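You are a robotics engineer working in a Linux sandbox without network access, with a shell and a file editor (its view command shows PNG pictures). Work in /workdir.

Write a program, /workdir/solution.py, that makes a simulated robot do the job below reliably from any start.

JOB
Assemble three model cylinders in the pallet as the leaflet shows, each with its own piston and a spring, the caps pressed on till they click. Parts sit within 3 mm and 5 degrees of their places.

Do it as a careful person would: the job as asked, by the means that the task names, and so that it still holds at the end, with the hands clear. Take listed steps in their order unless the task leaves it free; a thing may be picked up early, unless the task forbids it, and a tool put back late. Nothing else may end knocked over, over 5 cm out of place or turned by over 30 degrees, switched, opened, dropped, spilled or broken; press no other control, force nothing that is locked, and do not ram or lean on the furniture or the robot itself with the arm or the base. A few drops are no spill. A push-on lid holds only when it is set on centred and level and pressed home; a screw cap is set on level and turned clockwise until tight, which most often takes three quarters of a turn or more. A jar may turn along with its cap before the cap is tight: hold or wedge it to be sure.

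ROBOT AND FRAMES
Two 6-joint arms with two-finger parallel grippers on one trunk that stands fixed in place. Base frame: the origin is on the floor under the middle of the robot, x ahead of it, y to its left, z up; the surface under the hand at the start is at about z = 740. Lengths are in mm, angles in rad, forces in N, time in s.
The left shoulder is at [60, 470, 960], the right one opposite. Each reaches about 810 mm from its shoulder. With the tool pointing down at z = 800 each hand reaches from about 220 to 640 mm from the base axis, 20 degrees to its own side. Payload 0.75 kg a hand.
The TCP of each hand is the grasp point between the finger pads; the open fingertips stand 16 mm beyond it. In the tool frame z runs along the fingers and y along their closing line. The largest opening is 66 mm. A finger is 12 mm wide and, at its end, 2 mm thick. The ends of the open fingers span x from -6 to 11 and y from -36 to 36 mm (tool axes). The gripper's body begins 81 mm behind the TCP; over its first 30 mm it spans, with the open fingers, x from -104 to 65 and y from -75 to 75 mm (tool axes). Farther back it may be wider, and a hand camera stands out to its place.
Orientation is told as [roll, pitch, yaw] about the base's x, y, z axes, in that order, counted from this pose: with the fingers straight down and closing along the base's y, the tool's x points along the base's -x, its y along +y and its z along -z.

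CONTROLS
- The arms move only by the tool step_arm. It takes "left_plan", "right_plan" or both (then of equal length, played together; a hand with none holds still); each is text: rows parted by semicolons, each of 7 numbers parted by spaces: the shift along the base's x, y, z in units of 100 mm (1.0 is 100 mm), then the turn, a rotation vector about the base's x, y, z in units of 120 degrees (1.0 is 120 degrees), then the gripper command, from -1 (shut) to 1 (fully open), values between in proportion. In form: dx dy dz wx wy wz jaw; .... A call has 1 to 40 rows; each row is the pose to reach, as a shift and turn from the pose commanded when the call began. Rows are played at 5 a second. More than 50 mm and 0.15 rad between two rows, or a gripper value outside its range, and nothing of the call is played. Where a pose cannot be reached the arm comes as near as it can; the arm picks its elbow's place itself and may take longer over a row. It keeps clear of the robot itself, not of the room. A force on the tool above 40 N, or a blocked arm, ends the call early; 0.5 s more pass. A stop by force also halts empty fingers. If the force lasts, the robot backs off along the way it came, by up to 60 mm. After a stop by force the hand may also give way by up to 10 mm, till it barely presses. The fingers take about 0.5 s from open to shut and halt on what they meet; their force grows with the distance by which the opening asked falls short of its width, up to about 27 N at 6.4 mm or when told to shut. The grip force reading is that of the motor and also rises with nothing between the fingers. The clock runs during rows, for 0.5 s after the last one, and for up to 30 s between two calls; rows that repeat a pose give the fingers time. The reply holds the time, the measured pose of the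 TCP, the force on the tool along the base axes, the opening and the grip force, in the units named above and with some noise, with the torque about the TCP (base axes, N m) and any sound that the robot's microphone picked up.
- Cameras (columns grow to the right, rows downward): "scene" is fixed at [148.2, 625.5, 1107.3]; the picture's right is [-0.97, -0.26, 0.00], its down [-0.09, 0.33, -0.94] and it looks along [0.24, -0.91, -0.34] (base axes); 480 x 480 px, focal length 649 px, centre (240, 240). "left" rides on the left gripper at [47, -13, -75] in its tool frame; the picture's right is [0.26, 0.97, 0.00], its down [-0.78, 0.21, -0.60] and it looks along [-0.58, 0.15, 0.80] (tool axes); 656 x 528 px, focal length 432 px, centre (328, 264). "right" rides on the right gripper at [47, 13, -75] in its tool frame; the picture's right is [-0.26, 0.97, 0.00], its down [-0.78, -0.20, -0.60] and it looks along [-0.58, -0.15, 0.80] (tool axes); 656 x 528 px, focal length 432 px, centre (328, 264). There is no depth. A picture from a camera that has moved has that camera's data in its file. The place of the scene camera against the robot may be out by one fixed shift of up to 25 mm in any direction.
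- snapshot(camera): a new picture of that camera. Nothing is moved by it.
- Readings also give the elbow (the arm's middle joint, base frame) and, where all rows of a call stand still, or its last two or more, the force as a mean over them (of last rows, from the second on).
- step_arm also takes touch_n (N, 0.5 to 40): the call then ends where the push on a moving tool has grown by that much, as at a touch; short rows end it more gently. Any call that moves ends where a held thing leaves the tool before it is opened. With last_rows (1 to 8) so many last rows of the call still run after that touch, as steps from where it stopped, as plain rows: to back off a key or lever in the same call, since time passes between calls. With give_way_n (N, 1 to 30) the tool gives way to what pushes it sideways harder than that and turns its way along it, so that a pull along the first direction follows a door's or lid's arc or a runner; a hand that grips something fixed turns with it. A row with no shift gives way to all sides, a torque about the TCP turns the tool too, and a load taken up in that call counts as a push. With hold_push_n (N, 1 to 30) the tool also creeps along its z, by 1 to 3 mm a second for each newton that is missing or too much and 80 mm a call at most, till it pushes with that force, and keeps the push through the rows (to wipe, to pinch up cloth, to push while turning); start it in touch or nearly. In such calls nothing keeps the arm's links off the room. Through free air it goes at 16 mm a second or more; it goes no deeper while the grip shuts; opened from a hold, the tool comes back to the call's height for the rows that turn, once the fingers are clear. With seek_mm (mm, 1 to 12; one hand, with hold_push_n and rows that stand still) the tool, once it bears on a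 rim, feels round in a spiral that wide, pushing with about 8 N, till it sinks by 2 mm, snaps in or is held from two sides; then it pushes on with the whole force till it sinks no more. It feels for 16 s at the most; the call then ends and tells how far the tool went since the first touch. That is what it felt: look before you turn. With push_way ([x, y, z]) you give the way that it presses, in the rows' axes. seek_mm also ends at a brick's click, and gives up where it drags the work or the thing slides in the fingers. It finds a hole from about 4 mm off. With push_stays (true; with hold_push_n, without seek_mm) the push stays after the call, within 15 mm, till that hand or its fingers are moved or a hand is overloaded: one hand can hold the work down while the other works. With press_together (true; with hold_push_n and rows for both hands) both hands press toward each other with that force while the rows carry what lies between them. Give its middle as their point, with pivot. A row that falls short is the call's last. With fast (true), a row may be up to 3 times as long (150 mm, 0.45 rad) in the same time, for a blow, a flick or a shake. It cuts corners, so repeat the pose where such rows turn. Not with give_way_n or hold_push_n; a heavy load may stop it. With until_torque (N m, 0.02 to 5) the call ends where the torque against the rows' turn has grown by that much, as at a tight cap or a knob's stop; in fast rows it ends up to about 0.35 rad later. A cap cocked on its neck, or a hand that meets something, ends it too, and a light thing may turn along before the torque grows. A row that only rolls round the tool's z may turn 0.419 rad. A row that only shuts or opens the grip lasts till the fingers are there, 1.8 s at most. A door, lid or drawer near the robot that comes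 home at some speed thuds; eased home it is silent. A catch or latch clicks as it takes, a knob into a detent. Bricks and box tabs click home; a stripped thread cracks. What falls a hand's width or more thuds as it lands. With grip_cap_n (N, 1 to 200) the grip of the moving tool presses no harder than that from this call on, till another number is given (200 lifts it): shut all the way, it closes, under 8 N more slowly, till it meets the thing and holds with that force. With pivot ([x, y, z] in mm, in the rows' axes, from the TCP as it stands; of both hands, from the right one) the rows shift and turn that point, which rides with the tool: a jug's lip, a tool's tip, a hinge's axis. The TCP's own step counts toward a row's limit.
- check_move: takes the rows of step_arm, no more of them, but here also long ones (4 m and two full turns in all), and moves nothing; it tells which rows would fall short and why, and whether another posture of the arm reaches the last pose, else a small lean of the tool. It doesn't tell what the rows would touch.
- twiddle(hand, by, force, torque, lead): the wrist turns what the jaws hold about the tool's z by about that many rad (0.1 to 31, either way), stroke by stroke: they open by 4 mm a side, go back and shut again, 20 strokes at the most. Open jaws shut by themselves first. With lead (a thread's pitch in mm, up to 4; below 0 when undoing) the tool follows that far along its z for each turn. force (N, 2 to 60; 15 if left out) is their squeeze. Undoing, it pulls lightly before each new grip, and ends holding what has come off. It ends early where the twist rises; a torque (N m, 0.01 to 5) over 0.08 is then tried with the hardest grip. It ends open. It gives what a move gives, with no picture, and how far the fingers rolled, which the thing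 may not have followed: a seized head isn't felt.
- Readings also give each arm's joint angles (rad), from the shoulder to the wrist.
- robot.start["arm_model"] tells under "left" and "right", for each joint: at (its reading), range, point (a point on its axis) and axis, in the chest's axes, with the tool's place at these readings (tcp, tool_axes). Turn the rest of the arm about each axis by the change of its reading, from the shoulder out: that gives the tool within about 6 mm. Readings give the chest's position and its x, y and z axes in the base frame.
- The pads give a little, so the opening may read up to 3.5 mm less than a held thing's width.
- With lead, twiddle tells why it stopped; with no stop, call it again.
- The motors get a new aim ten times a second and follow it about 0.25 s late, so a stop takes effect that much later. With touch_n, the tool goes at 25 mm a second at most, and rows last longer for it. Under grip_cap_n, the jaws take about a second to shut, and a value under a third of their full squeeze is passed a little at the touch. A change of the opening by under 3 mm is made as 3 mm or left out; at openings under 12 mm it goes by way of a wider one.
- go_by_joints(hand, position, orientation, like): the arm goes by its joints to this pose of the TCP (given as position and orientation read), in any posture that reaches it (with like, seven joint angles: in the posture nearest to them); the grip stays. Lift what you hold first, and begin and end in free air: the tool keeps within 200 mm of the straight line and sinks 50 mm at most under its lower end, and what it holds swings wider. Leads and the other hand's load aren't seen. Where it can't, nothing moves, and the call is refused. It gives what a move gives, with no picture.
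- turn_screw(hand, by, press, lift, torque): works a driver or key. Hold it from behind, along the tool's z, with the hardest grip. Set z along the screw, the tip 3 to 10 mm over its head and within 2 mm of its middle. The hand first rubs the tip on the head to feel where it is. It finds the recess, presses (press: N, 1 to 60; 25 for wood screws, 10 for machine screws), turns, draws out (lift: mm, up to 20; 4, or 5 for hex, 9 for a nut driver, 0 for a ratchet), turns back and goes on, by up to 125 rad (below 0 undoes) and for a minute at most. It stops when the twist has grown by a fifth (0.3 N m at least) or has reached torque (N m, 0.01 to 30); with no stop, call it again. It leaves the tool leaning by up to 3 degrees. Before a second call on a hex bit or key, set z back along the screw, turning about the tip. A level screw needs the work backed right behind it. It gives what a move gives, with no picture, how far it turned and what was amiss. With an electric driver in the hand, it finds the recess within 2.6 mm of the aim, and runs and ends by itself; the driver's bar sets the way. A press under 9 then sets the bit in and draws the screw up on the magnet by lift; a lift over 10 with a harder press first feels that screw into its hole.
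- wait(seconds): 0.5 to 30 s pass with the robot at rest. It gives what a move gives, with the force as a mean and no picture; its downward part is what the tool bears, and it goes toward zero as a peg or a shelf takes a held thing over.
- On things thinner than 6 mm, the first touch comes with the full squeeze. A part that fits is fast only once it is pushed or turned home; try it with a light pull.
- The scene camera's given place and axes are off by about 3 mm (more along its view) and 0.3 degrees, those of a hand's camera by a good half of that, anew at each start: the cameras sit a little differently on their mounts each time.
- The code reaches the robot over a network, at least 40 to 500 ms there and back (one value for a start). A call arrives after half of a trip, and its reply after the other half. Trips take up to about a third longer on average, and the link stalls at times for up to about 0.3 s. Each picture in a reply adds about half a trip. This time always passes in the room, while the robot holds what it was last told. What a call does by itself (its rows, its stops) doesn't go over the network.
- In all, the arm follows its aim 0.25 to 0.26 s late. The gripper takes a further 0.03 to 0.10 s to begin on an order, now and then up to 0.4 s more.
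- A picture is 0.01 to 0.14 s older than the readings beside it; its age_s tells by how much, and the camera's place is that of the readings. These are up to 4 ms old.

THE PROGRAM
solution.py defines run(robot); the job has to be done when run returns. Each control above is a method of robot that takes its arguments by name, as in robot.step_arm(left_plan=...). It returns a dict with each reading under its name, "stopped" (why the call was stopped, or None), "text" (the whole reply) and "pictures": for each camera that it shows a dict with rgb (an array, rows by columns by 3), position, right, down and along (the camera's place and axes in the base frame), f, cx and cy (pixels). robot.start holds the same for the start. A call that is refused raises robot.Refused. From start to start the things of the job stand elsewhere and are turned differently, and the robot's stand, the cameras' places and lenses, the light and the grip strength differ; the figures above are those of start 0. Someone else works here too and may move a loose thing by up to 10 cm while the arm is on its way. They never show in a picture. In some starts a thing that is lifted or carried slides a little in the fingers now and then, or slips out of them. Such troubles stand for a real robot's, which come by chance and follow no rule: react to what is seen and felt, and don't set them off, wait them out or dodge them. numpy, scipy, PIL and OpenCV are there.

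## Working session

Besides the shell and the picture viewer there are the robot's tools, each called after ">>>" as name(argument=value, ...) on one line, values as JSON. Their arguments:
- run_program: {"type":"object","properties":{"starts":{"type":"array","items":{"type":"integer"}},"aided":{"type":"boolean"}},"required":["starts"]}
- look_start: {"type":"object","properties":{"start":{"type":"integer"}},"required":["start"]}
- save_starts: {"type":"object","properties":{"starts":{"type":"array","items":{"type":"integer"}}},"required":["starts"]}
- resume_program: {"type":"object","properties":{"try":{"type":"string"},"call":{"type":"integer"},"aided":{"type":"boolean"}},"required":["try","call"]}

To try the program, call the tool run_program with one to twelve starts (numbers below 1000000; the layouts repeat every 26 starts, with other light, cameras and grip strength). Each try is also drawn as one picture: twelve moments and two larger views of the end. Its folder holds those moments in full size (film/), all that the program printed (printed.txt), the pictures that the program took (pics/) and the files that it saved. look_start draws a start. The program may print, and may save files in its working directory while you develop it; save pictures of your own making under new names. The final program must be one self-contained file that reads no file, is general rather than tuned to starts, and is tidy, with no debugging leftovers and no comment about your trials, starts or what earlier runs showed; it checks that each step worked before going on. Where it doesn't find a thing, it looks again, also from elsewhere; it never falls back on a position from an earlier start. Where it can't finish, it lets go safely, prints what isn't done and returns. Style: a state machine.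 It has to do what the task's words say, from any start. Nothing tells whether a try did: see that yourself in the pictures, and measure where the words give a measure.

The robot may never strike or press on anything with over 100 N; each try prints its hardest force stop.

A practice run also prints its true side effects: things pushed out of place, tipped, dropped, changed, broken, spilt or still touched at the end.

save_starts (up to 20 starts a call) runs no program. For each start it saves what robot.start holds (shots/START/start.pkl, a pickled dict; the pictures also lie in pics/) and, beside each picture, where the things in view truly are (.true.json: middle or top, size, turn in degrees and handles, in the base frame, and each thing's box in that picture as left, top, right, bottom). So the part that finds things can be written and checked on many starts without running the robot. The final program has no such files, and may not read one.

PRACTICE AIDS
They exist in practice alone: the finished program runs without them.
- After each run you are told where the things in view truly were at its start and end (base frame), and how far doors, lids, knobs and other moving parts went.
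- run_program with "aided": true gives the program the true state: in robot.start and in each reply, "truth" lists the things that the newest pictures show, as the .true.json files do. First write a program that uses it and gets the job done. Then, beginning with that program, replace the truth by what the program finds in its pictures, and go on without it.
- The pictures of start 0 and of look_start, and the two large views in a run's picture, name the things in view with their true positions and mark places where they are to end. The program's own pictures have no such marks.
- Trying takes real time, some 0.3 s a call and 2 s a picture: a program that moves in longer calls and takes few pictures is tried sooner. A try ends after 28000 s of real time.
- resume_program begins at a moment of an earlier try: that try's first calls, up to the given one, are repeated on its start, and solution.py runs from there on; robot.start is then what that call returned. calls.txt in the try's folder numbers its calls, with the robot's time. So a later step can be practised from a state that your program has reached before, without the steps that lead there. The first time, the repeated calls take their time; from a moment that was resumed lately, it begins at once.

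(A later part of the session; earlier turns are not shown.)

View /tmp/v/m.png

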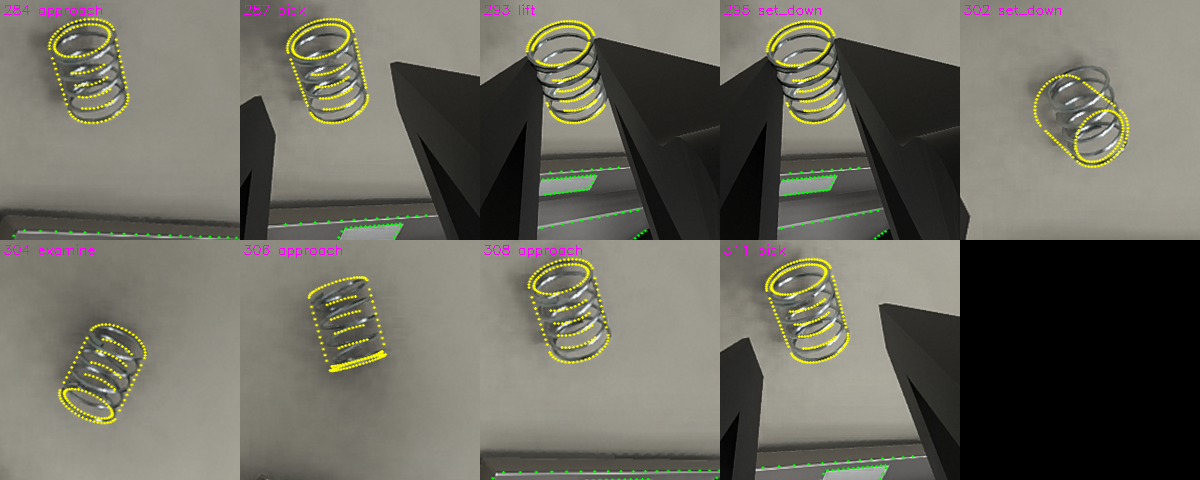

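```bash
cd /workdir && ls && wc -l src/* && cat src/a_geom.py
```

```text
dev
pics
runs
shots
solution.py
src
src_v1
src_v2
start0
  326 src/a_geom.py
  354 src/b_vision.py
  281 src/c_arm.py
  272 src/d_bench.py
  659 src/e_job.py
 1892 total
"""Assembles three model cylinders (body, piston, spring, cap) in the pallet.

The arms' readings are some degrees off and their joints stick, so:
  * every hand picture is fitted to the known outlines of the things in view, and a
    Kalman filter learns from that both where the things are and how the arms err;
  * every fine move ends in a fading shake of the joints, which frees them of friction.
Lengths are in mm, angles in rad unless a name or comment says otherwise.
"""
from collections import namedtuple
from copy import copy

import cv2
import numpy as np
from scipy.optimize import least_squares
from scipy.spatial.transform import Rotation

TABLE = 740.0
UP = np.array([0.0, 0.0, 1.0])
TOOL_DOWN = np.diag([-1.0, 1.0, -1.0])
SIDES = ("left", "right")


# ---------------------------------------------------------------- rigid motions

def turn(vector):
    return cv2.Rodrigues(np.asarray(vector, float))[0]


def turn_between(first, second):
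    return Rotation.from_matrix(second[:3, :3] @ first[:3, :3].T).as_rotvec()


def frame(position=(0, 0, 0), axes=np.eye(3)):
    pose = np.eye(4)
    pose[:3, :3], pose[:3, 3] = axes, position
    return pose


def squared(axes):
    u, _, v = np.linalg.svd(axes)
    return u @ v


def carry(pose, points):
    return np.asarray(points, float) @ pose[:3, :3].T + pose[:3, 3]


def carry_back(pose, points):
    return (np.asarray(points, float) - pose[:3, 3]) @ pose[:3, :3]


def nudged(pose, twist):
    """The pose shifted by twist[:3] and turned about its own origin by twist[3:]."""
    return frame(pose[:3, 3] + twist[:3], turn(twist[3:]) @ pose[:3, :3])


def shifted(pose, shift):
    return frame(pose[:3, 3] + shift, pose[:3, :3])


def raised(pose, height):
    return shifted(pose, UP * height)


def twist_between(first, second):
    return np.r_[second[:3, 3] - first[:3, 3], turn_between(first, second)]


def lever(offset):
    """Restates a twist for a point that lies at this offset."""
    matrix = np.eye(6)
    matrix[:3, 3:] = np.cross(np.eye(3), offset).T
    return matrix


def both(axes):
    return np.kron(np.eye(2), axes)


def unit(vectors):
    return vectors / (np.linalg.norm(vectors, axis=-1, keepdims=True) + 1e-12)


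def grid(reach, step):
    """Level shifts on a square grid."""
    steps = np.arange(-int(reach / step), int(reach / step) + 1) * step
    x, y = np.meshgrid(steps, steps)
    return np.c_[x.ravel(), y.ravel(), np.zeros(x.size)]


def level_distance(first, second):
    return float(np.linalg.norm((first - second)[:2]))


def slant(pose):
    """Degrees between a pose's z and the vertical."""
    return float(np.degrees(np.arccos(np.clip(pose[2, 2], -1, 1))))


# ---------------------------------------------------------------- shapes
# A shape gives its outline as seen from an eye (points, tangents and weights, in its own
# frame, which stands on the middle of its foot), a patch, its solid, and hulls that hold all
# its edges. A weight below zero marks a point that tells only which way the edges near it run.

# Points of one colour, the share of them that should show it, and a gain for a faint outline.
Patch = namedtuple("Patch", "points colour needed gain", defaults=(0.6, 1.0))


def ring(radius, z, step, weight=1.0, centre=(0, 0)):
    count = int(np.clip(2 * np.pi * radius / step, 10, 72))
    angle = np.arange(count) * 2 * np.pi / count
    cos, sin = np.cos(angle), np.sin(angle)
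    return np.c_[centre[0] + radius * cos, centre[1] + radius * sin, np.full(count, z),
                 -sin, cos, np.zeros(count), np.full(count, weight)]


def line(start, end, step, weight=1.0):
    start, end = np.array(start, float), np.array(end, float)
    count = int(np.clip(np.linalg.norm(end - start) / step, 2, 40))
    part = (np.arange(count)[:, None] + 0.5) / count
    return np.c_[start + (end - start) * part, np.tile(unit(end - start), (count, 1)),
                 np.full(count, weight)]


def flanks(radius, low, high, eye, step, weight=1.0):
    bearing = np.arctan2(eye[1], eye[0])
    spread = np.arccos(min(1.0, radius / max(np.hypot(eye[0], eye[1]), 1e-6)))
    feet = [(radius * np.cos(a), radius * np.sin(a)) for a in (bearing - spread, bearing + spread)]
    return np.vstack([line((*foot, low), (*foot, high), step, weight) for foot in feet])


def rectangle(half_x, half_y, z, step, weight=1.0, centre=(0, 0)):
    corners = [(centre[0] + a * half_x, centre[1] + b * half_y, z)
               for a, b in ((-1, -1), (1, -1), (1, 1), (-1, 1), (-1, -1))]
    return np.vstack([line(a, b, step, weight) for a, b in zip(corners, corners[1:])])


def walls(*boxes):
    """For each of four sides, its corners on all of the rectangles (half_x, half_y, z)."""
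    corners = np.array([(-1, -1, 1), (1, -1, 1), (1, 1, 1), (-1, 1, 1), (-1, -1, 1)])
    return [np.vstack([corners[side:side + 2] * box for box in boxes]) for side in range(4)]


def facing(curve, eye):
    """Which points of an anticlockwise level curve have their outer side toward the eye."""
    outward = np.c_[curve[:, 4], -curve[:, 3]]
    return ((eye[:2] - curve[:, :2]) * outward).sum(1) > 0


class Round:
    """A turned part: rings (radius, z, weight) and tubes (inner, outer, low, high)."""
    yaws = (0.0,)

    def __init__(self, kind, colour, rings, tubes, face, core, rests):
        self.kind, self.colour, self.rings, self.tubes = kind, colour, rings, tubes
        self.rests = np.array(rests)    # the slants, in degrees, at which it rests on a flat
        self.radius = max(tube[1] for tube in tubes)
        self.height = max(tube[3] for tube in tubes)
        self.middle, self.reach = UP * self.height / 2, np.hypot(self.radius, self.height)
        self.face, self.core = (np.vstack([ring(r, z, r / 2.5)[:, :3] for r, z in circles])
                                for circles in (face, core))
        self.hulls = [np.vstack([ring(outer, z, 6)[:, :3] for z in ends]) for _, outer, *ends in tubes]
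        # Poses over a spot on the ground: as it is laid out, and as it may lie after a fall.
        self.stances = [frame(), frame(UP * Tray.POST)] if kind == "cap" else [frame()]
        self.tumbles = self.stances[1:]
        for tilt in np.radians([*rests, *(tilt for tilt in np.arange(22, 170, 22.5)
                                          if abs(tilt - self.rests).min() > 10)]):
            for azimuth in np.linspace(0, 2 * np.pi, 1 + int(19.5 * np.sin(tilt)), endpoint=False):
                axes = turn(UP * azimuth) @ turn([0, tilt, 0])
                self.tumbles.append(frame(np.r_[-axes[:2] @ self.middle, -self.lowest(axes[2, 2])], axes))

    def rise(self, eye):
        return unit(eye - self.middle)[2]

    def patch(self, eye):
        return Patch(self.face if self.rise(eye) > 0.5 else self.core, self.colour)

    def lowest(self, rise):
        """The height of its lowest point over its foot's middle, if its axis rises by so much."""
        return min(z * rise - outer * np.sqrt(max(0.0, 1 - rise ** 2))
                   for _, outer, *ends in self.tubes for z in ends)

    def outline(self, eye, step):
        curves = [ring(r, z, step, weight) for r, z, weight in self.rings]
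        return curves + [flanks(outer, low + 0.5, high - 0.5, eye, step)
                         for _, outer, low, high in self.tubes if high - low > 8]

    def solid(self, points, margin):
        radius, z = np.hypot(points[..., 0], points[..., 1]), points[..., 2]
        inside = np.zeros(z.shape, bool)
        for inner, outer, low, high in self.tubes:
            inside |= ((radius >= (inner - margin if inner else 0)) & (radius < outer + margin)
                       & (z > low - margin) & (z < high + margin))
        return inside

    def distance(self, points):
        radius, z = np.hypot(points[..., 0], points[..., 1]), points[..., 2]
        return np.min([np.maximum(np.maximum(radius - outer, inner - radius - 99 * (inner == 0)),
                                  np.maximum(z - high, low - z))
                       for inner, outer, low, high in self.tubes], axis=0)


class Spring(Round):
    """Only the outermost edges of the wire are used, so the coils' turn doesn't matter."""
    COIL, WIRE = 7.3, 0.6

    def __init__(self):
        super().__init__("spring", "wire", [], [(6.7, 7.9, 0, 20)], [(self.COIL, 19.4)],
                         [(7, z) for z in (1, 7, 13, 19)], (0, 90))
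        self.tumbles = [pose for pose in self.tumbles if slant(pose) < 50 or abs(slant(pose) - 90) < 1]

    def patch(self, eye):
        if self.rise(eye) > 0.7:
            return Patch(self.face, self.colour)
        return Patch(self.core, self.colour, 0.95 if np.linalg.norm(eye) > 130 else 0.6, 1.5)

    def outline(self, eye, step):
        curves, rise = [flanks(self.radius, 2, 18, eye, step, 0.7)], self.rise(eye)
        if abs(rise) < 0.7:
            coils = np.vstack([ring(self.COIL, z, step / 1.5, -1) for z in (4.5, 8.2, 11.8, 15.5)])
            curves.append(coils[coils[:, :2] @ unit(eye[:2]) > 0.8 * self.COIL])
        for z, near in ((self.WIRE, rise > 0), (self.height - self.WIRE, rise <= 0)):
            wire = ring(self.COIL, z, step / 1.5)
            across = unit(np.cross(wire[:, 3:6], eye - wire[:, :3]))
            across *= np.sign((across[:, :2] * wire[:, :2]).sum(1))[:, None]
            outer, inner = wire.copy(), wire.copy()
            outer[:, :3] += self.WIRE * across
            inner[:, :3] -= self.WIRE * across
            toward = facing(wire, eye)
            curves += [outer[toward]] if near else [outer[~toward], inner]
        return curves

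    def solid(self, points, margin):
        return super().solid(points, margin) & (margin > 0)


class Tray:
    kind, half, height, floor, reach = "tray", (74.7, 92.2), 12.0, 5.0, 120.0
    yaws, stances = np.radians(np.arange(-30, 31, 3)), [frame(UP * z) for z in (-14, 0, 14)]
    hulls = walls((*half, 0), (*half, height), (half[0] - 4, half[1] - 4, floor))
    POST = 10.0     # the caps are laid out on posts of this height, the springs on low pins

    def __init__(self, colour):
        self.colour = colour
        self.posts = [(x, y, radius, self.floor + height) for y in (-55, 0, 55) if colour == "green"
                      for x, radius, height in ((33, 12, self.POST), (33, 4, 14), (-33, 6, 4))]

    def patch(self, eye):
        return Patch(rectangle(self.half[0] - 9, self.half[1] - 9, self.floor, 14)[:, :3], self.colour)

    def outline(self, eye, step):
        rim = rectangle(*self.half, self.height, 1.5 * step)
        near = facing(rim, eye)
        foot = rim[near] * [1, 1, 0, 1, 1, 1, 0.3]
        return [rim[~near], foot]

    def solid(self, points, margin):
        x, y, z = np.abs(points[..., 0]), np.abs(points[..., 1]), points[..., 2]
        beyond = np.maximum(x - self.half[0], y - self.half[1])
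        return (beyond < margin) & (beyond > -3) & (z < self.height + margin)

    def distance(self, points):
        beyond = (np.abs(points[..., :2]) - self.half).max(-1)
        return np.min([np.maximum(np.abs(beyond + 1.5) - 1.5, points[..., 2] - self.height)]
                      + [np.maximum(np.hypot(points[..., 0] - x, points[..., 1] - y) - radius, points[..., 2] - top)
                         for x, y, radius, top in self.posts], axis=0)

    def top(self, points):
        return self.floor * (np.abs(points[..., :2]) < self.half).all(-1)


class Pallet:
    kind, half, height, reach = "pallet", (50.0, 112.0), 24.0, 125.0
    block, base, floor = (36.0, 100.0), 10.0, 15.0
    pockets, mark_x = (64.0, 0.0, -64.0), -43.0
    yaws, stances = np.radians(np.arange(-21, 22, 3)), [frame()]
    hulls = walls((*half, 0), (*half, base), (*block, height)) + [
        ring(21.5, 24, 6, 1, (0, y))[:, :3] for y in pockets]

    def patch(self, eye):
        return Patch(np.zeros((0, 3)), None)

    def outline(self, eye, step):
        curves = [rectangle(*self.block, self.height, 1.5 * step, 0.7),
                  rectangle(*self.half, self.base, 1.5 * step, 0.5)]
        mouths = np.vstack([ring(21.45, self.height, step, 1, (0, y)) for y in self.pockets])
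        throats = np.vstack([ring(20.4, self.height - 1, step, 0.7, (0, y)) for y in self.pockets])
        marks = np.vstack([rectangle(4, 15, self.base + 0.3, step, 1, (self.mark_x, y))
                           for y in self.pockets])
        return curves + [mouths, throats[~facing(throats, eye)], marks]

    def solid(self, points, margin):
        margin = min(margin, 0.0)
        x, y, z = np.abs(points[..., 0]), np.abs(points[..., 1]), points[..., 2]
        pocket = np.hypot(x, np.minimum(y, np.abs(y - self.pockets[0]))) < 20.9 - margin
        return ((x < self.block[0] + margin) & (y < self.block[1] + margin)
                & (z < self.height + margin) & ~(pocket & (z > self.floor)))

    def distance(self, points):
        return np.minimum((np.abs(points) - (*self.block, self.height)).max(-1),
                          (np.abs(points) - (*self.half, self.base)).max(-1))

    def top(self, points):
        level = np.abs(points[..., :2])
        return np.where((level < self.block).all(-1), self.height, self.base * (level < self.half).all(-1))


def body(colour, bore):
    return Round("body", colour,
                 [(19.9, 24.8, 1), (15.5, 25, 0.7), (bore + 0.4, 20.5, 0.7), (19.9, 0.2, 0.7)],
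                 [(15.2, 20, 0, 25), (bore, 19, 0, 21), (0, 19, 0, 2)],
                 [(17.7, 25)], [(14, 4), (14, 16)], (0, 90, 180))


def piston(colour, radius):
    return Round("piston", colour,
                 [(3.9, 18.9, 1), (radius, 2.9, 0.7), (radius, 0.2, 1)],
                 [(0, radius, 0, 3), (0, 4, 2, 19)],
                 [(2, 19), (radius - 1.5, 3)], [(1.5, 6), (1.5, 11), (1.5, 16), (radius - 3, 1.5)],
                 (0, 90 + np.degrees(np.arctan2(radius - 4, 16))))


def cap():
    return Round("cap", "cyan",
                 [(19.9, 8.9, 1), (4.2, 9, 0.7), (19.9, 4.1, 0.7), (14.9, 0.1, 1), (4.2, 0, 0.5)],
                 [(4.2, 20, 4, 9), (4.2, 15, 0, 5)], [(10, 9), (16, 9)], [(10, 4), (16, 6.5)], (0, 180))
```

```bash
cd /workdir && cat src/b_vision.py src/c_arm.py
```

```text
# ---------------------------------------------------------------- pictures

TIP = np.array([3.5, 0.0, 15.9])        # middle of the fingertips' ends, in the tool frame
TOE = np.array([7.0, 0.0, 15.9])        # their lowest corner, when the hand leans


def camera_pose(shot):
    return frame(shot["position"], squared(np.c_[shot["right"], shot["down"], shot["along"]]))


def finger_edges(gap):
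    """The fingers' outline in the tool frame; the last column tells the brighter side."""
    edges = []
    for sign in (1, -1):
        def at(x, out, z):
            return np.array([x, sign * (gap / 2 + out), z])
        edges += [line(at(7.0, 0, 15.9), at(0.0, 0, 15.9), 0.9, -sign),
                  line(at(-2.1, 0.2, 13.9), at(-16, 4.02, -25), 1.7, -sign),
                  line(at(8.8, 3.4, 13.7), at(14.75, 15.4, -15), 1.3, sign)]
    return np.vstack(edges)


class Picture:
    """One hand camera picture, with its edges and colours."""

    def __init__(self, shot):
        self.f, self.centre = shot["f"], np.array([shot["cx"], shot["cy"]]) - 0.5
        self.rgb = cv2.GaussianBlur(np.asarray(shot["rgb"], np.float32), (0, 0), 0.7)
        self.size = np.array(self.rgb.shape[1::-1])
        self.tone = 12 * np.sqrt(self.rgb + 25)
        self.free = np.ones(self.rgb.shape[:2], np.float32)
        self.fields, self.tints = {}, {}

    def project(self, camera, points):
        local = carry_back(camera, points)
        depth = np.maximum(local[..., 2:], 1.0)
        return self.centre + self.f * local[..., :2] / depth, local[..., 2]

    def normals(self, camera, points, tangents):
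        """Pixels, the curve's normals there, and pixels gained per mm of a point's shift."""
        pixels, depth = self.project(camera, points)
        along = unit(self.project(camera, points + 0.1 * tangents)[0] - pixels)
        normal = np.c_[along[:, 1], -along[:, 0]]
        pull = np.c_[normal * self.f, -((pixels - self.centre) * normal).sum(1)]
        return pixels, normal, pull / np.maximum(depth, 1.0)[:, None] @ camera[:3, :3].T

    def hide_fingers(self, mount, gap):
        hidden = np.zeros(self.rgb.shape[:2], np.uint8)
        corners = np.array([[8.4, 0, 16], [8.4, 2.5, 16], [13.5, 13, -9], [27, 24, -38],
                            [10, 60, -55], [-23, 6, -45], [-1.4, 0, 16]]) + [0, gap / 2, 0]
        for sign in (1, -1):
            cv2.fillPoly(hidden, [np.int32(self.project(mount, corners * [1, sign, 1])[0])], 1)
        self.free = 1 - cv2.dilate(hidden, np.ones((7, 7), np.uint8)).astype(np.float32)
        self.free[:3] = self.free[-3:] = self.free[:, :3] = self.free[:, -3:] = 0

    def cover(self, outlines):
        """A copy in which what lies within these outlines doesn't count."""
        covered = copy(self)
        covered.free, covered.fields, covered.tints = self.free.copy(), {}, {}
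        for pixels in outlines:
            cv2.fillConvexPoly(covered.free, cv2.convexHull(np.int32(pixels)), 0.0)
            cv2.polylines(covered.free, [cv2.convexHull(np.int32(pixels))], True, 0.0, 5)
        return covered

    def pick(self, image, pixels):
        whole = np.clip(np.rint(pixels), 0, self.size - 1).astype(np.int32)
        return image[whole[..., 1], whole[..., 0]]

    def field(self, blur):
        """Edge direction as a doubled angle, of length 1 on a clear edge, and the free area."""
        if blur not in self.fields:
            tone = cv2.GaussianBlur(self.tone, (0, 0), 0.5 + blur / 4)
            dx, dy = (cv2.Sobel(tone, -1, a, 1 - a) / 8 for a in (1, 0))
            xx, xy, yy = (dx * dx).sum(2), (dx * dy).sum(2), (dy * dy).sum(2)
            floor = 3.0 + 4 * np.median(xx + yy)
            field = np.dstack([xx - yy, 2 * xy]) * (self.free / (xx + yy + floor))[..., None]
            self.fields[blur] = np.dstack([cv2.GaussianBlur(field, (0, 0), blur), self.free])
        return self.fields[blur]

    def tint(self, colour):
        """1 where the picture has this colour."""
        if not self.tints:
            red, green, blue = np.moveaxis(self.rgb + 4, 2, 0)
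            top, low = self.rgb.max(2) + 4, self.rgb.min(2) + 4
            light = np.percentile(top[self.free > 0], 90)
            plain = low > 0.66 * top
            ripple = cv2.GaussianBlur(np.abs(cv2.Laplacian(cv2.GaussianBlur(self.tone.mean(2), (0, 0), 0.8), -1)), (0, 0), 2.5)
            self.tints = {
                "red": (red > 1.7 * green) & (red > 1.6 * blue) & (green < 1.45 * blue) & (red > 60),
                "black": (top < 0.42 * light) & (top - low < 24),
                "silver": plain & (top > 0.42 * light),
                "wire": ripple > 0.6 + 2 * np.median(ripple),
                "cyan": (blue > 1.45 * red) & (green > 1.25 * red) & (blue > 0.5 * light),
                "blue": (blue > 1.25 * red) & (blue > 1.15 * green),
                "green": (green > 1.2 * red) & (green > 1.2 * blue)}
            self.tints = {name: mask * self.free for name, mask in self.tints.items()}
        return self.tints[colour]

    def outlined(self, pixels, colour, width):
        """Which pixels have enough edges of this colour round them to lie on a thing so wide."""
        edges = np.linalg.norm(self.field(2.5)[..., :2], axis=2) * cv2.dilate(self.tint(colour), np.ones((5, 5)))
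        return self.pick(cv2.blur(edges, (int(width), int(width))), pixels) > 2.0 / width

    def edges(self, pixels, normal, span, brighter=None):
        """Where the best edge within span pixels lies along each normal, and how strong it is."""
        steps = np.arange(-span - 1, span + 1.01, 0.5)
        path = pixels[:, None] + steps[None, :, None] * normal[:, None]
        along = np.c_[-normal[:, 1], normal[:, 0]][:, None]
        profile = 0
        for offset in (-1.5, 0, 1.5):
            where = (path + offset * along).astype(np.float32)
            profile = profile + cv2.remap(self.rgb, where[..., 0], where[..., 1], cv2.INTER_LINEAR,
                                          borderMode=cv2.BORDER_REPLICATE) / 3
        slope = profile[:, 2:] - profile[:, :-2]
        if brighter is None:
            strength = np.linalg.norm(slope, axis=2)
        else:
            strength = np.maximum(0, slope.sum(2) * brighter[:, None]) / 1.7
        before, here, after, steps = strength[:, :-2], strength[:, 1:-1], strength[:, 2:], steps[2:-2]
        merit = ((here >= before) & (here > after)) * np.sqrt(here) * np.exp(-(steps / span) ** 2)
        best = np.arange(len(pixels)), merit.argmax(1)
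        bend = np.minimum(before[best] - 2 * here[best] + after[best], -1e-6)
        offset = steps[best[1]] + np.clip(0.25 * (before[best] - after[best]) / bend, -0.3, 0.3)
        return pixels + offset[:, None] * normal, here[best] * (merit[best] > 0)

    def scores(self, camera, curve, patch, shifts, blur):
        """How well an outline (and the colour of a patch) fits at each of some shifts."""
        middle = shifts.mean(0)
        normal = self.normals(camera, curve[:, :3] + middle, curve[:, 3:6])[1]
        double = np.c_[normal[:, 0] ** 2 - normal[:, 1] ** 2, 2 * normal[:, 0] * normal[:, 1]]
        moved = np.float32(shifts @ camera[:3, :3]).T[:, :, None]

        def under(image, points):
            x, y, z = np.float32(carry_back(camera, points)).T[:, None] + moved
            zoom = np.float32(self.f) / np.maximum(z, 1)
            return cv2.remap(image, x * zoom + np.float32(self.centre[0]),
                             y * zoom + np.float32(self.centre[1]), cv2.INTER_NEAREST)

        weight = np.abs(curve[:, 6])
        found = under(self.field(blur), curve[:, :3]).reshape(len(shifts), -1)
        fitting = found @ np.float32(np.c_[double * weight[:, None], 0 * weight].ravel())
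        score = fitting / np.maximum(found[:, 2::3] @ np.float32(weight), 0.6 * weight.sum())
        if patch.colour:
            share = (under(self.tint(patch.colour), patch.points).sum(1)
                     / np.maximum(under(self.free, patch.points).sum(1), 1))
            score = score * patch.gain * np.clip(1 - (patch.needed - share) / (1.2 - patch.needed), 0, 1)
        return score

    def fit_mount(self, given, gap):
        """The camera's true place on the hand, from the fingers' outline, or None."""
        edges = finger_edges(gap)
        twist, spread = np.zeros(6), np.array([3, 3, 4, 0.005, 0.005, 0.005])
        for span in (22, 12, 6, 3):
            pixels, normal, _ = self.normals(nudged(given, twist), edges[:, :3], edges[:, 3:6])
            found, strength = self.edges(pixels, normal, span, edges[:, 6])

            def misfit(scaled):
                seen = self.project(nudged(given, scaled * spread), edges[:, :3])[0]
                return np.r_[((seen - found) * normal).sum(1)[strength > 6], scaled]
            result = least_squares(misfit, twist / spread, loss="soft_l1", f_scale=0.3)
            twist = result.x * spread
        return nudged(given, twist) if (np.abs(result.fun) < 0.6).sum() > 0.7 * len(edges) else None


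# ---------------------------------------------------------------- what is known of the room

RESTING = np.array([30, 30, 0.1, 0.001, 0.001, 0.1])    # doubt about a thing that stands level
SEEN, FOUND, PLAIN = 0.3, 0.35, 0.52    # least score of a thing: where expected, near there, anywhere


class Thing:
    """A part, tray or pallet. Its pose is kept in the frame of its holder, if it has one."""

    def __init__(self, name, shape, world):
        self.name, self.shape = name, shape
        self.local, self.holder = None, None
        self.last_place, self.refuted = None, []
        self.slot = world.enrol(self, np.zeros(6))

    def correct(self, change):
        if self.local is not None:
            self.local = nudged(self.local, change)

    def pose(self):
        return self.local if self.holder is None else self.holder.pose() @ self.local

    def place(self):
        return self.pose()[:3, 3]

    def middle(self):
        return carry(self.pose(), self.shape.middle)

    def forget(self):
        if self.local is not None:
            self.last_place, self.local, self.holder = self.middle(), None, None

    def held(self):
        return isinstance(self.holder, Arm)

    def sensitivity(self, size):
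        """The thing's twist per unit of each of the filter's states."""
        matrix = np.zeros((6, size))
        if self.holder is None:
            matrix[:, self.slot] = np.eye(6)
            return matrix
        holder = self.holder.pose()
        matrix[:, self.slot] = both(holder[:3, :3])
        return matrix + lever(self.place() - holder[:3, 3]) @ self.holder.sensitivity(size)


class World:
    """A Kalman filter over the arms' errors and the things' poses."""

    def __init__(self):
        self.members, self.things = [], []
        self.cov = np.zeros((0, 0))

    def enrol(self, member, spread):
        first = len(self.cov)
        self.cov = np.pad(self.cov, (0, len(spread)))
        slot = np.arange(first, len(self.cov))
        self.cov[slot, slot] = np.square(spread)
        self.members.append(member)
        return slot

    def add(self, name, shape):
        self.things.append(Thing(name, shape, self))
        return self.things[-1]

    def known(self):
        return [thing for thing in self.things if thing.local is not None]

    def put(self, thing, pose, spread, holder=None):
        """Starts a thing's pose afresh."""
        thing.local = pose if holder is None else np.linalg.inv(holder.pose()) @ pose
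        thing.holder = holder
        self.cov[thing.slot, :] = self.cov[:, thing.slot] = 0
        self.loosen(thing, spread)

    def loosen(self, thing, spread):
        """Adds doubt, told along the base's axes."""
        axes = np.eye(6) if thing.holder is None else both(thing.holder.pose()[:3, :3])
        self.cov[np.ix_(thing.slot, thing.slot)] += axes.T @ np.diag(np.square(spread)) @ axes

    def remember(self):
        return self.cov.copy(), [dict(vars(member)) for member in self.members]

    def restore(self, memory):
        self.cov = memory[0].copy()
        for member, values in zip(self.members, memory[1]):
            vars(member).update(values)

    def narrow(self, matrix, spread):
        """Takes in that these sums of the states are about zero."""
        link = self.cov @ matrix.T
        self.cov = self.cov - link @ np.linalg.solve(matrix @ link + spread ** 2 * np.eye(len(matrix)), link.T)

    def fade(self, member, slot, values, spread, kept):
        """Lets some of a member's states drift back toward zero."""
        self.cov[slot, :] *= kept
        self.cov[:, slot] *= kept
        self.cov[slot, slot] += (1 - kept ** 2) * np.square(spread)
        change = np.zeros(len(self.cov))
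        change[slot] = (kept - 1) * values
        member.correct(change[member.slot])

    def relative(self, thing, arm):
        """The thing's twist as the hand sees it, per unit of each state."""
        size = len(self.cov)
        return (thing.sensitivity(size)
                - lever(thing.place() - arm.pose()[:3, 3]) @ arm.sensitivity(size))

    def doubt(self, thing, arm):
        matrix = self.relative(thing, arm)
        return np.sqrt(np.maximum(np.diag(matrix @ self.cov @ matrix.T), 0))

    def outline(self, picture, camera, shape, pose, others=(), pixels_apart=7.0):
        """A shape's outline in its own frame, less what it or other things hide."""
        eye = carry_back(pose, camera[:3, 3])
        step = pixels_apart * np.linalg.norm(eye) / picture.f
        curve = np.vstack(shape.outline(eye, step))
        march = np.r_[0.9, 1.8, np.arange(3, 45, 2.0), np.arange(45, 120, 3.5)]
        rays = curve[:, None, :3] + march[:, None] * unit(eye - curve[:, None, :3])
        shown = ~shape.solid(rays[:, :24], -0.35).any(1)
        rays = carry(pose, rays)
        for other in others:
            near = np.linalg.norm(rays[:, ::4] - other.place(), axis=2).min(1) < other.shape.reach + 8
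            if near.any():
                shown[near] &= ~other.shape.solid(carry_back(other.pose(), rays[near]), 0.7).any(1)
        return curve[shown]

    def match(self, picture, camera, shape, pose, shifts, turns, blur, others=()):
        """The best of the pose's shifted and turned copies, and its score."""
        middle, best = shifted(pose, shifts.mean(0)), (pose, 0.0)
        curve = self.outline(picture, camera, shape, middle, others, 9.0)
        patch = shape.patch(carry_back(middle, camera[:3, 3]))
        for vector in turns if len(curve) > 5 else ():
            trial = nudged(pose, np.r_[0, 0, 0, vector])
            placed = np.c_[carry(trial, curve[:, :3]), curve[:, 3:6] @ trial[:3, :3].T, curve[:, 6]]
            score = picture.scores(camera, placed, patch._replace(points=carry(trial, patch.points)), shifts, blur)
            if score.max() > best[1]:
                best = (shifted(trial, shifts[score.argmax()]), float(score.max()))
        return best

    def in_view(self, picture, camera, shape, pose):
        """The share of a shape's outline that lies in the free part of the picture."""
< truncated lines 309-323 >
...][shown], where[1][shown])
        size = len(self.cov)
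        total, agreed = np.zeros(size), {}
        weights = np.zeros((size, size))
        spans = [span * 0.7 ** k for k in range(8) if span * 0.7 ** k > 2.2] + [2.2, 2.0, 1.6]
        for stage, span in enumerate(spans if curves else ()):
            found = {thing: picture.edges(*pixels[thing], span) for thing in curves}
            for again in range(3):
                weights, pull = np.zeros((size, size)), np.zeros(size)
                for thing, curve in curves.items():
                    pose, (edge, strength) = thing.pose(), found[thing]
                    points = carry(pose, curve[:, :3])
                    seen, normal, gain = picture.normals(arm.camera(), points, curve[:, 3:6] @ pose[:3, :3].T)
                    miss = ((edge - seen) * normal).sum(1)
                    doubtful = ((edge - pixels[thing][0]) * normal).sum(1) if stage + again == 0 else miss
                    weight = (curve[:, 6] * strength ** 2 / (strength ** 2 + 36)
                              / (1 + (3.5 * doubtful / span) ** 2) / 0.9 ** 2)
                    rows = np.c_[gain, np.cross(points - pose[:3, 3], gain)]
                    matrix = self.relative(thing, arm)
                    weights += matrix.T @ (rows.T @ (rows * weight[:, None])) @ matrix
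                    pull += matrix.T @ (rows.T @ (weight * miss))
                    agreed[thing] = float(np.mean((np.abs(miss) < 0.9) & (strength > 3)))
                    if again == 2:
                        pixels[thing] = (seen, normal)
                step = np.linalg.solve(np.eye(size) + self.cov @ weights,
                                       self.cov @ (pull + weights @ total)) - total
                for member in self.members:
                    member.correct(step[member.slot])
                total += step
        cov = np.linalg.solve(np.eye(size) + self.cov @ weights, self.cov)
        self.cov = (cov + cov.T) / 2
        return agreed


# ---------------------------------------------------------------- the arms

JOINTS = [0, 1, 3, 4, 5, 6]
STIFFNESS = np.array([60, 205, 245, 15, 100, 15]) * 1000.0      # of the joints, in N mm per rad
STICKING = np.array([0.9, 1.6, 1.8, 1.8, 2.6, 2.0]) / 1000      # what a shake leaves of friction
PLAY = np.array([4, 13, -5.5, 4, 4, 5]) / 1000      # command that it takes to free a joint
WOBBLE = np.array([0.6] * 3 + [0.005] * 3)          # what no model of the arm's errors explains
METRIC = np.array([1, 1, 1, 200, 200, 200])
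WIDE = 66.0


class Interrupted(Exception):
    """A move was ended early by the robot."""


def shake(first, last, waves):
    """Rows of joint offsets: waves whose height runs from first to last times PLAY."""
    rows = 6 * waves
    return np.outer(np.linspace(first, last, rows) * np.sin((np.arange(rows) + 0.5) * np.pi / 3), PLAY)


def between(first, second, part):
    return nudged(first, part * twist_between(first, second))


def tool_axes(heading, lean):
    """The fingers close along a level line and lean out toward the heading."""
    return turn(UP * heading) @ turn([0, -lean, 0]) @ TOOL_DOWN


class Droop:
    """A Kalman filter for how far the joints rest from their command.

    Its states: five weights that bear on the joints, a rest for each joint that holds
    only nearby, and the twist by which the remembered command is off.
    """
    NEARBY = np.array([0.7, 1, 1, 1.5, 1.5, 1.5]) / 1000

    def __init__(self):
        self.values = np.r_[0.021, 0.011, -0.007, np.zeros(8)]
        self.cov = np.diag(np.r_[0.012, 0.008, [0.008] * 3, self.NEARBY, [8.0] * 3, [0.004] * 3] ** 2)
        self.last = np.zeros(6)

    @staticmethod
    def terms(pose, joints):
        wrist = (lever(-200 * pose[:3, 2]) @ joints)[2]
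        loads = np.zeros((6, 5))
        loads[[1, 2], [0, 1]] = wrist[1:3] / (500, 300)
        loads[[1, 2, 4], [2, 3, 4]] = (joints[2] - wrist)[[1, 2, 4]] / 200
        return np.c_[loads, np.eye(6)]

    def at(self, pose, joints):
        return self.terms(pose, joints) @ self.values

    def lose_command(self):
        self.cov[11:, :] = self.cov[:, 11:] = 0
        self.cov[11:, 11:] = np.diag(np.square([8.0] * 3 + [0.02] * 3))

    def learn(self, q, pose, joints, lag):
        """Takes in a command less its reading; returns the twist that mends the command."""
        kept, near = np.exp(-np.linalg.norm(q - self.last) / 0.3), slice(5, 11)
        self.last = q
        self.values[near] *= kept
        self.cov[near, :] *= kept
        self.cov[:, near] *= kept
        self.cov[near, near] += (1 - kept ** 2) * np.diag(self.NEARBY ** 2)
        matrix = np.c_[self.terms(pose, joints), np.linalg.inv(joints)]
        link = self.cov @ matrix.T
        gain = link @ np.linalg.inv(matrix @ link + np.diag(STICKING ** 2))
        change = gain @ (lag - self.at(pose, joints))
        self.values, self.cov = self.values + change[:11], self.cov - gain @ link.T
        return -change[11:]


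class Arm:
    """One arm: its chain, the errors of its readings, and its moves between true poses."""

    def __init__(self, side, robot, world):
        self.side, self.robot, self.world = side, robot, world
        start = robot.start
        model = start["arm_model"][side]
        chest = frame(start["chest position"], squared(np.array(start["chest axes"]).T))
        self.home = np.array(model["at"])[JOINTS]
        self.limits = np.array(model["range"])[JOINTS]
        self.points = carry(chest, np.array(model["point"])[JOINTS])
        self.axes = unit(np.array(model["axis"])[JOINTS] @ chest[:3, :3].T)
        self.tool = chest @ frame(model["tcp"], squared(np.array(model["tool_axes"]).T))
        self.shoulder = self.points[1]
        # Joint offsets, bending under weight, the tool's and the shoulder's seats, wobble.
        spread = np.r_[0.03, 0.015, 0.02, 0.05, 0.03, 0.04, [0.01] * 3,
                       [1.5] * 3, [0.015] * 3, [3.0] * 3, [0.005] * 3, WOBBLE]
        self.slot, self.error = world.enrol(self, spread), np.zeros(len(spread))
        self.q, self.cached, self.clicks = self.home, None, 0
        self.read(start)
        world.narrow(self.sensitivity(len(world.cov))[:3], 7.0)
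        self.droop = Droop()
        self.command = frame(self.commanding(self.q)[:3, 3], TOOL_DOWN)
        self.mount = np.linalg.inv(self.chain(self.q)[0]) @ camera_pose(start["pictures"][side])
        self.mounted = False
        self.goal = self.last_look = self.pose()
        self.opening = WIDE

    def chain(self, q):
        """The tool's pose as the robot reckons it, and its twist per turn of each joint."""
        rotation, shift, axes, points = np.eye(3), np.zeros(3), [], []
        for axis, point, angle in zip(self.axes, self.points, q - self.home):
            axes.append(rotation @ axis)
            points.append(rotation @ point + shift)
            rotation = rotation @ turn(axis * angle)
            shift = points[-1] - rotation @ point
        pose = frame(shift, rotation) @ self.tool
        return pose, np.c_[np.cross(axes, pose[:3, 3] - points), axes].T

    def truly(self, q):
        """The tool's true pose at these readings, and its twist per unit of each error."""
        pose, joints = self.chain(q + self.error[:6])
        pitching = joints[:, [1, 2, 4]]
        rest = np.hstack([pitching * pitching[2] / 400, both(pose[:3, :3]),
                          lever(pose[:3, 3] - self.shoulder), np.eye(6)])
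        return nudged(pose, rest @ self.error[6:]), np.hstack([joints, rest])

    def solve(self, pose, q, model):
        """Joint readings that come nearest to the pose."""
        for _ in range(25):
            now, matrix = model(q)
            miss, matrix = twist_between(now, pose) * METRIC, matrix[:, :6] * METRIC[:, None]
            step = np.linalg.solve(matrix.T @ matrix + 4 * np.eye(6), matrix.T @ miss)
            size = np.abs(step).max()
            q = q + step * min(1.0, 0.4 / (size + 1e-9))
            q[2] = max(q[2], 0.1)
            if size < 2e-5:
                break
        return q

    def reaches(self, pose, bend=0.55):
        """Whether the arm gets there with its elbow and wrist bent by at least so much."""
        if np.linalg.norm(carry(pose, [0, 0, -200]) - self.shoulder) > 620:
            return False
        q = self.solve(pose, self.home, self.truly)
        miss = twist_between(self.truly(q)[0], pose) * METRIC
        return bool(np.abs(miss).max() < 0.5 and q[2] > bend and q[4] > 0.8 * bend - 0.1
                    and (q > self.limits[:, 0] + 0.1).all() and (q < self.limits[:, 1] - 0.1).all())

    def detour(self, first, last):
        """A pose to pass on a wide turn, so that the wrist goes round the way that it can."""
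        if np.linalg.norm(turn_between(first, last)) < 2.0:
            return []
        halfway = (self.q + self.solve(last, self.home, self.truly)) / 2
        return [frame((first + last)[:3, 3] / 2, self.truly(halfway)[0][:3, :3])]

    def bearing(self, place):
        return np.arctan2(place[1] - self.shoulder[1], place[0] - self.shoulder[0])

    def correct(self, change):
        self.error, self.cached = self.error + change, None

    def state(self):
        if self.cached is None:
            self.cached = self.truly(self.q)
        return self.cached

    def pose(self):
        return self.state()[0]

    def camera(self):
        return self.pose() @ self.mount

    def sensitivity(self, size):
        matrix = np.zeros((6, size))
        matrix[:, self.slot] = self.state()[1]
        return matrix

    def read(self, reply):
        self.force = float(np.linalg.norm(reply[self.side + "_force"]))
        self.clicks += any(word in str(reply.get("heard")) for word in ("snap", "click"))
        axes = Rotation.from_euler("xyz", reply[self.side + "_orientation"]).as_matrix() @ TOOL_DOWN
        angles = np.array(reply[self.side + "_joint angles"])[JOINTS]
        self.q = self.solve(frame(reply[self.side + "_position"], axes), angles, self.chain)
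        self.gap, self.cached = reply[self.side + "_finger_gap"], None

    def snapshot(self):
        shot = self.robot.snapshot(camera=self.side)["pictures"][self.side]
        moved = np.linalg.norm(twist_between(self.last_look, self.pose()) * METRIC)
        self.world.fade(self, self.slot[-6:], self.error[-6:], WOBBLE, 0.97 * np.exp(-moved / 90))
        self.last_look = self.pose()
        picture = Picture(shot)
        if not self.mounted and self.opening == WIDE:
            mount = picture.fit_mount(self.mount, self.gap)
            if mount is not None:
                self.mount, self.mounted = mount, True
        picture.hide_fingers(self.mount, self.gap)
        return picture

    def commanding(self, q):
        """The command under which the joints rest at these readings."""
        return self.chain(q + self.droop.at(*self.chain(q)))[0]

    def take_bearings(self):
        """Starts afresh from where the arm is, when it has not done as it was told."""
        self.command, self.goal = self.commanding(self.q), self.pose()
        self.droop.lose_command()

    def play(self, path):
        """Commands a list of joint readings, row by row."""
        self.send([self.commanding(q) for q in path])

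    def send(self, commands):
        poses = [self.command]
        for last in commands:
            first = poses[-1]
            twist = twist_between(first, last)
            count = int(max(np.linalg.norm(twist[:3]) / 45, np.linalg.norm(twist[3:]) / 0.14)) + 1
            poses += [between(first, last, k / count) for k in range(1, count + 1)]
        scale, jaw = np.array([100] * 3 + [np.radians(120)] * 3), 2 * self.opening / WIDE - 1
        for first in range(1, len(poses), 40):
            batch = poses[first:first + 40]
            rows = [np.r_[twist_between(self.command, pose) / scale, jaw] for pose in batch]
            plan = "; ".join(" ".join("%.6f" % value for value in row) for row in rows)
            try:
                reply = self.robot.step_arm(**{self.side + "_plan": plan})
            except self.robot.Refused as refusal:
                self.goal = self.pose()
                raise Interrupted(refusal) from refusal
            self.read(reply)
            self.command = batch[-1]
            if reply["stopped"]:
                self.take_bearings()
                raise Interrupted(reply["stopped"])

    def joints_along(self, poses):
        path = [self.q]
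        for pose in poses:
            path.append(self.solve(pose, path[-1], self.truly))
        return np.array(path[1:])

    def travel(self, *stops, stride=28.0):
        """Goes through the poses along straight lines, with a lead for the joints' friction."""
        poses = [self.goal]
        for stop in stops:
            first = poses[-1]
            count = int(1.5 * np.linalg.norm(twist_between(first, stop) * METRIC) / stride) + 2
            parts = np.arange(1, count + 1) / count
            poses += [between(first, stop, part * part * (3 - 2 * part)) for part in parts]
        path = self.joints_along(poses)
        lead = 0.85 * np.abs(PLAY) * np.clip(np.diff(path, axis=0) / 0.0006, -1, 1)
        self.goal = stops[-1]
        self.play([*(path[1:] + lead), path[-1] + lead[-1], path[-1]])
        if np.linalg.norm(twist_between(self.goal, self.pose()) * METRIC) > 30:
            self.take_bearings()

    def settle(self, pose, swing=1.7):
        """Comes to rest on a nearby pose in free air, and learns how the command is off."""
        q = self.joints_along([pose])[0]
        self.goal = pose
        self.play([*(q + shake(swing, 0.3, 5)), q])
        lag = self.solve(self.command, self.q, self.chain) - self.q
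        self.command = nudged(self.command, self.droop.learn(self.q, *self.chain(self.q), lag))

    def ease(self, pose, swing=1.15):
        """Goes slowly to a nearby pose, shaking just enough to keep the joints free."""
        waves = int(np.clip(np.linalg.norm(twist_between(self.goal, pose)[:3]) / 5, 2, 4))
        offsets = np.r_[shake(swing, swing, waves), shake(swing, 0.4, 2), np.zeros((1, 6))]
        parts = np.minimum(np.arange(1, len(offsets) + 1) / (6 * waves), 1)
        path = self.joints_along([between(self.goal, pose, part) for part in parts])
        self.goal = pose
        self.play(path + offsets)

    def grip(self, opening):
        """Opens or shuts the fingers where the hand is."""
        self.opening = float(np.clip(opening, 0, WIDE))
        self.send([self.command] * 4)

    def push(self, force):
        """Bears down with the fingertips, by the joints' torques alone, so nothing slides."""
        pose, joints = self.chain(self.q)
        torque = -force * (lever(pose[:3, :3] @ TOE) @ joints)[2]
        first, last = self.command, self.commanding(self.q + torque / STIFFNESS)
        self.send([between(first, last, part) for part in (0.2, 0.4, 0.6, 0.8, 1, 1, 1)])
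        self.goal = self.pose()
```

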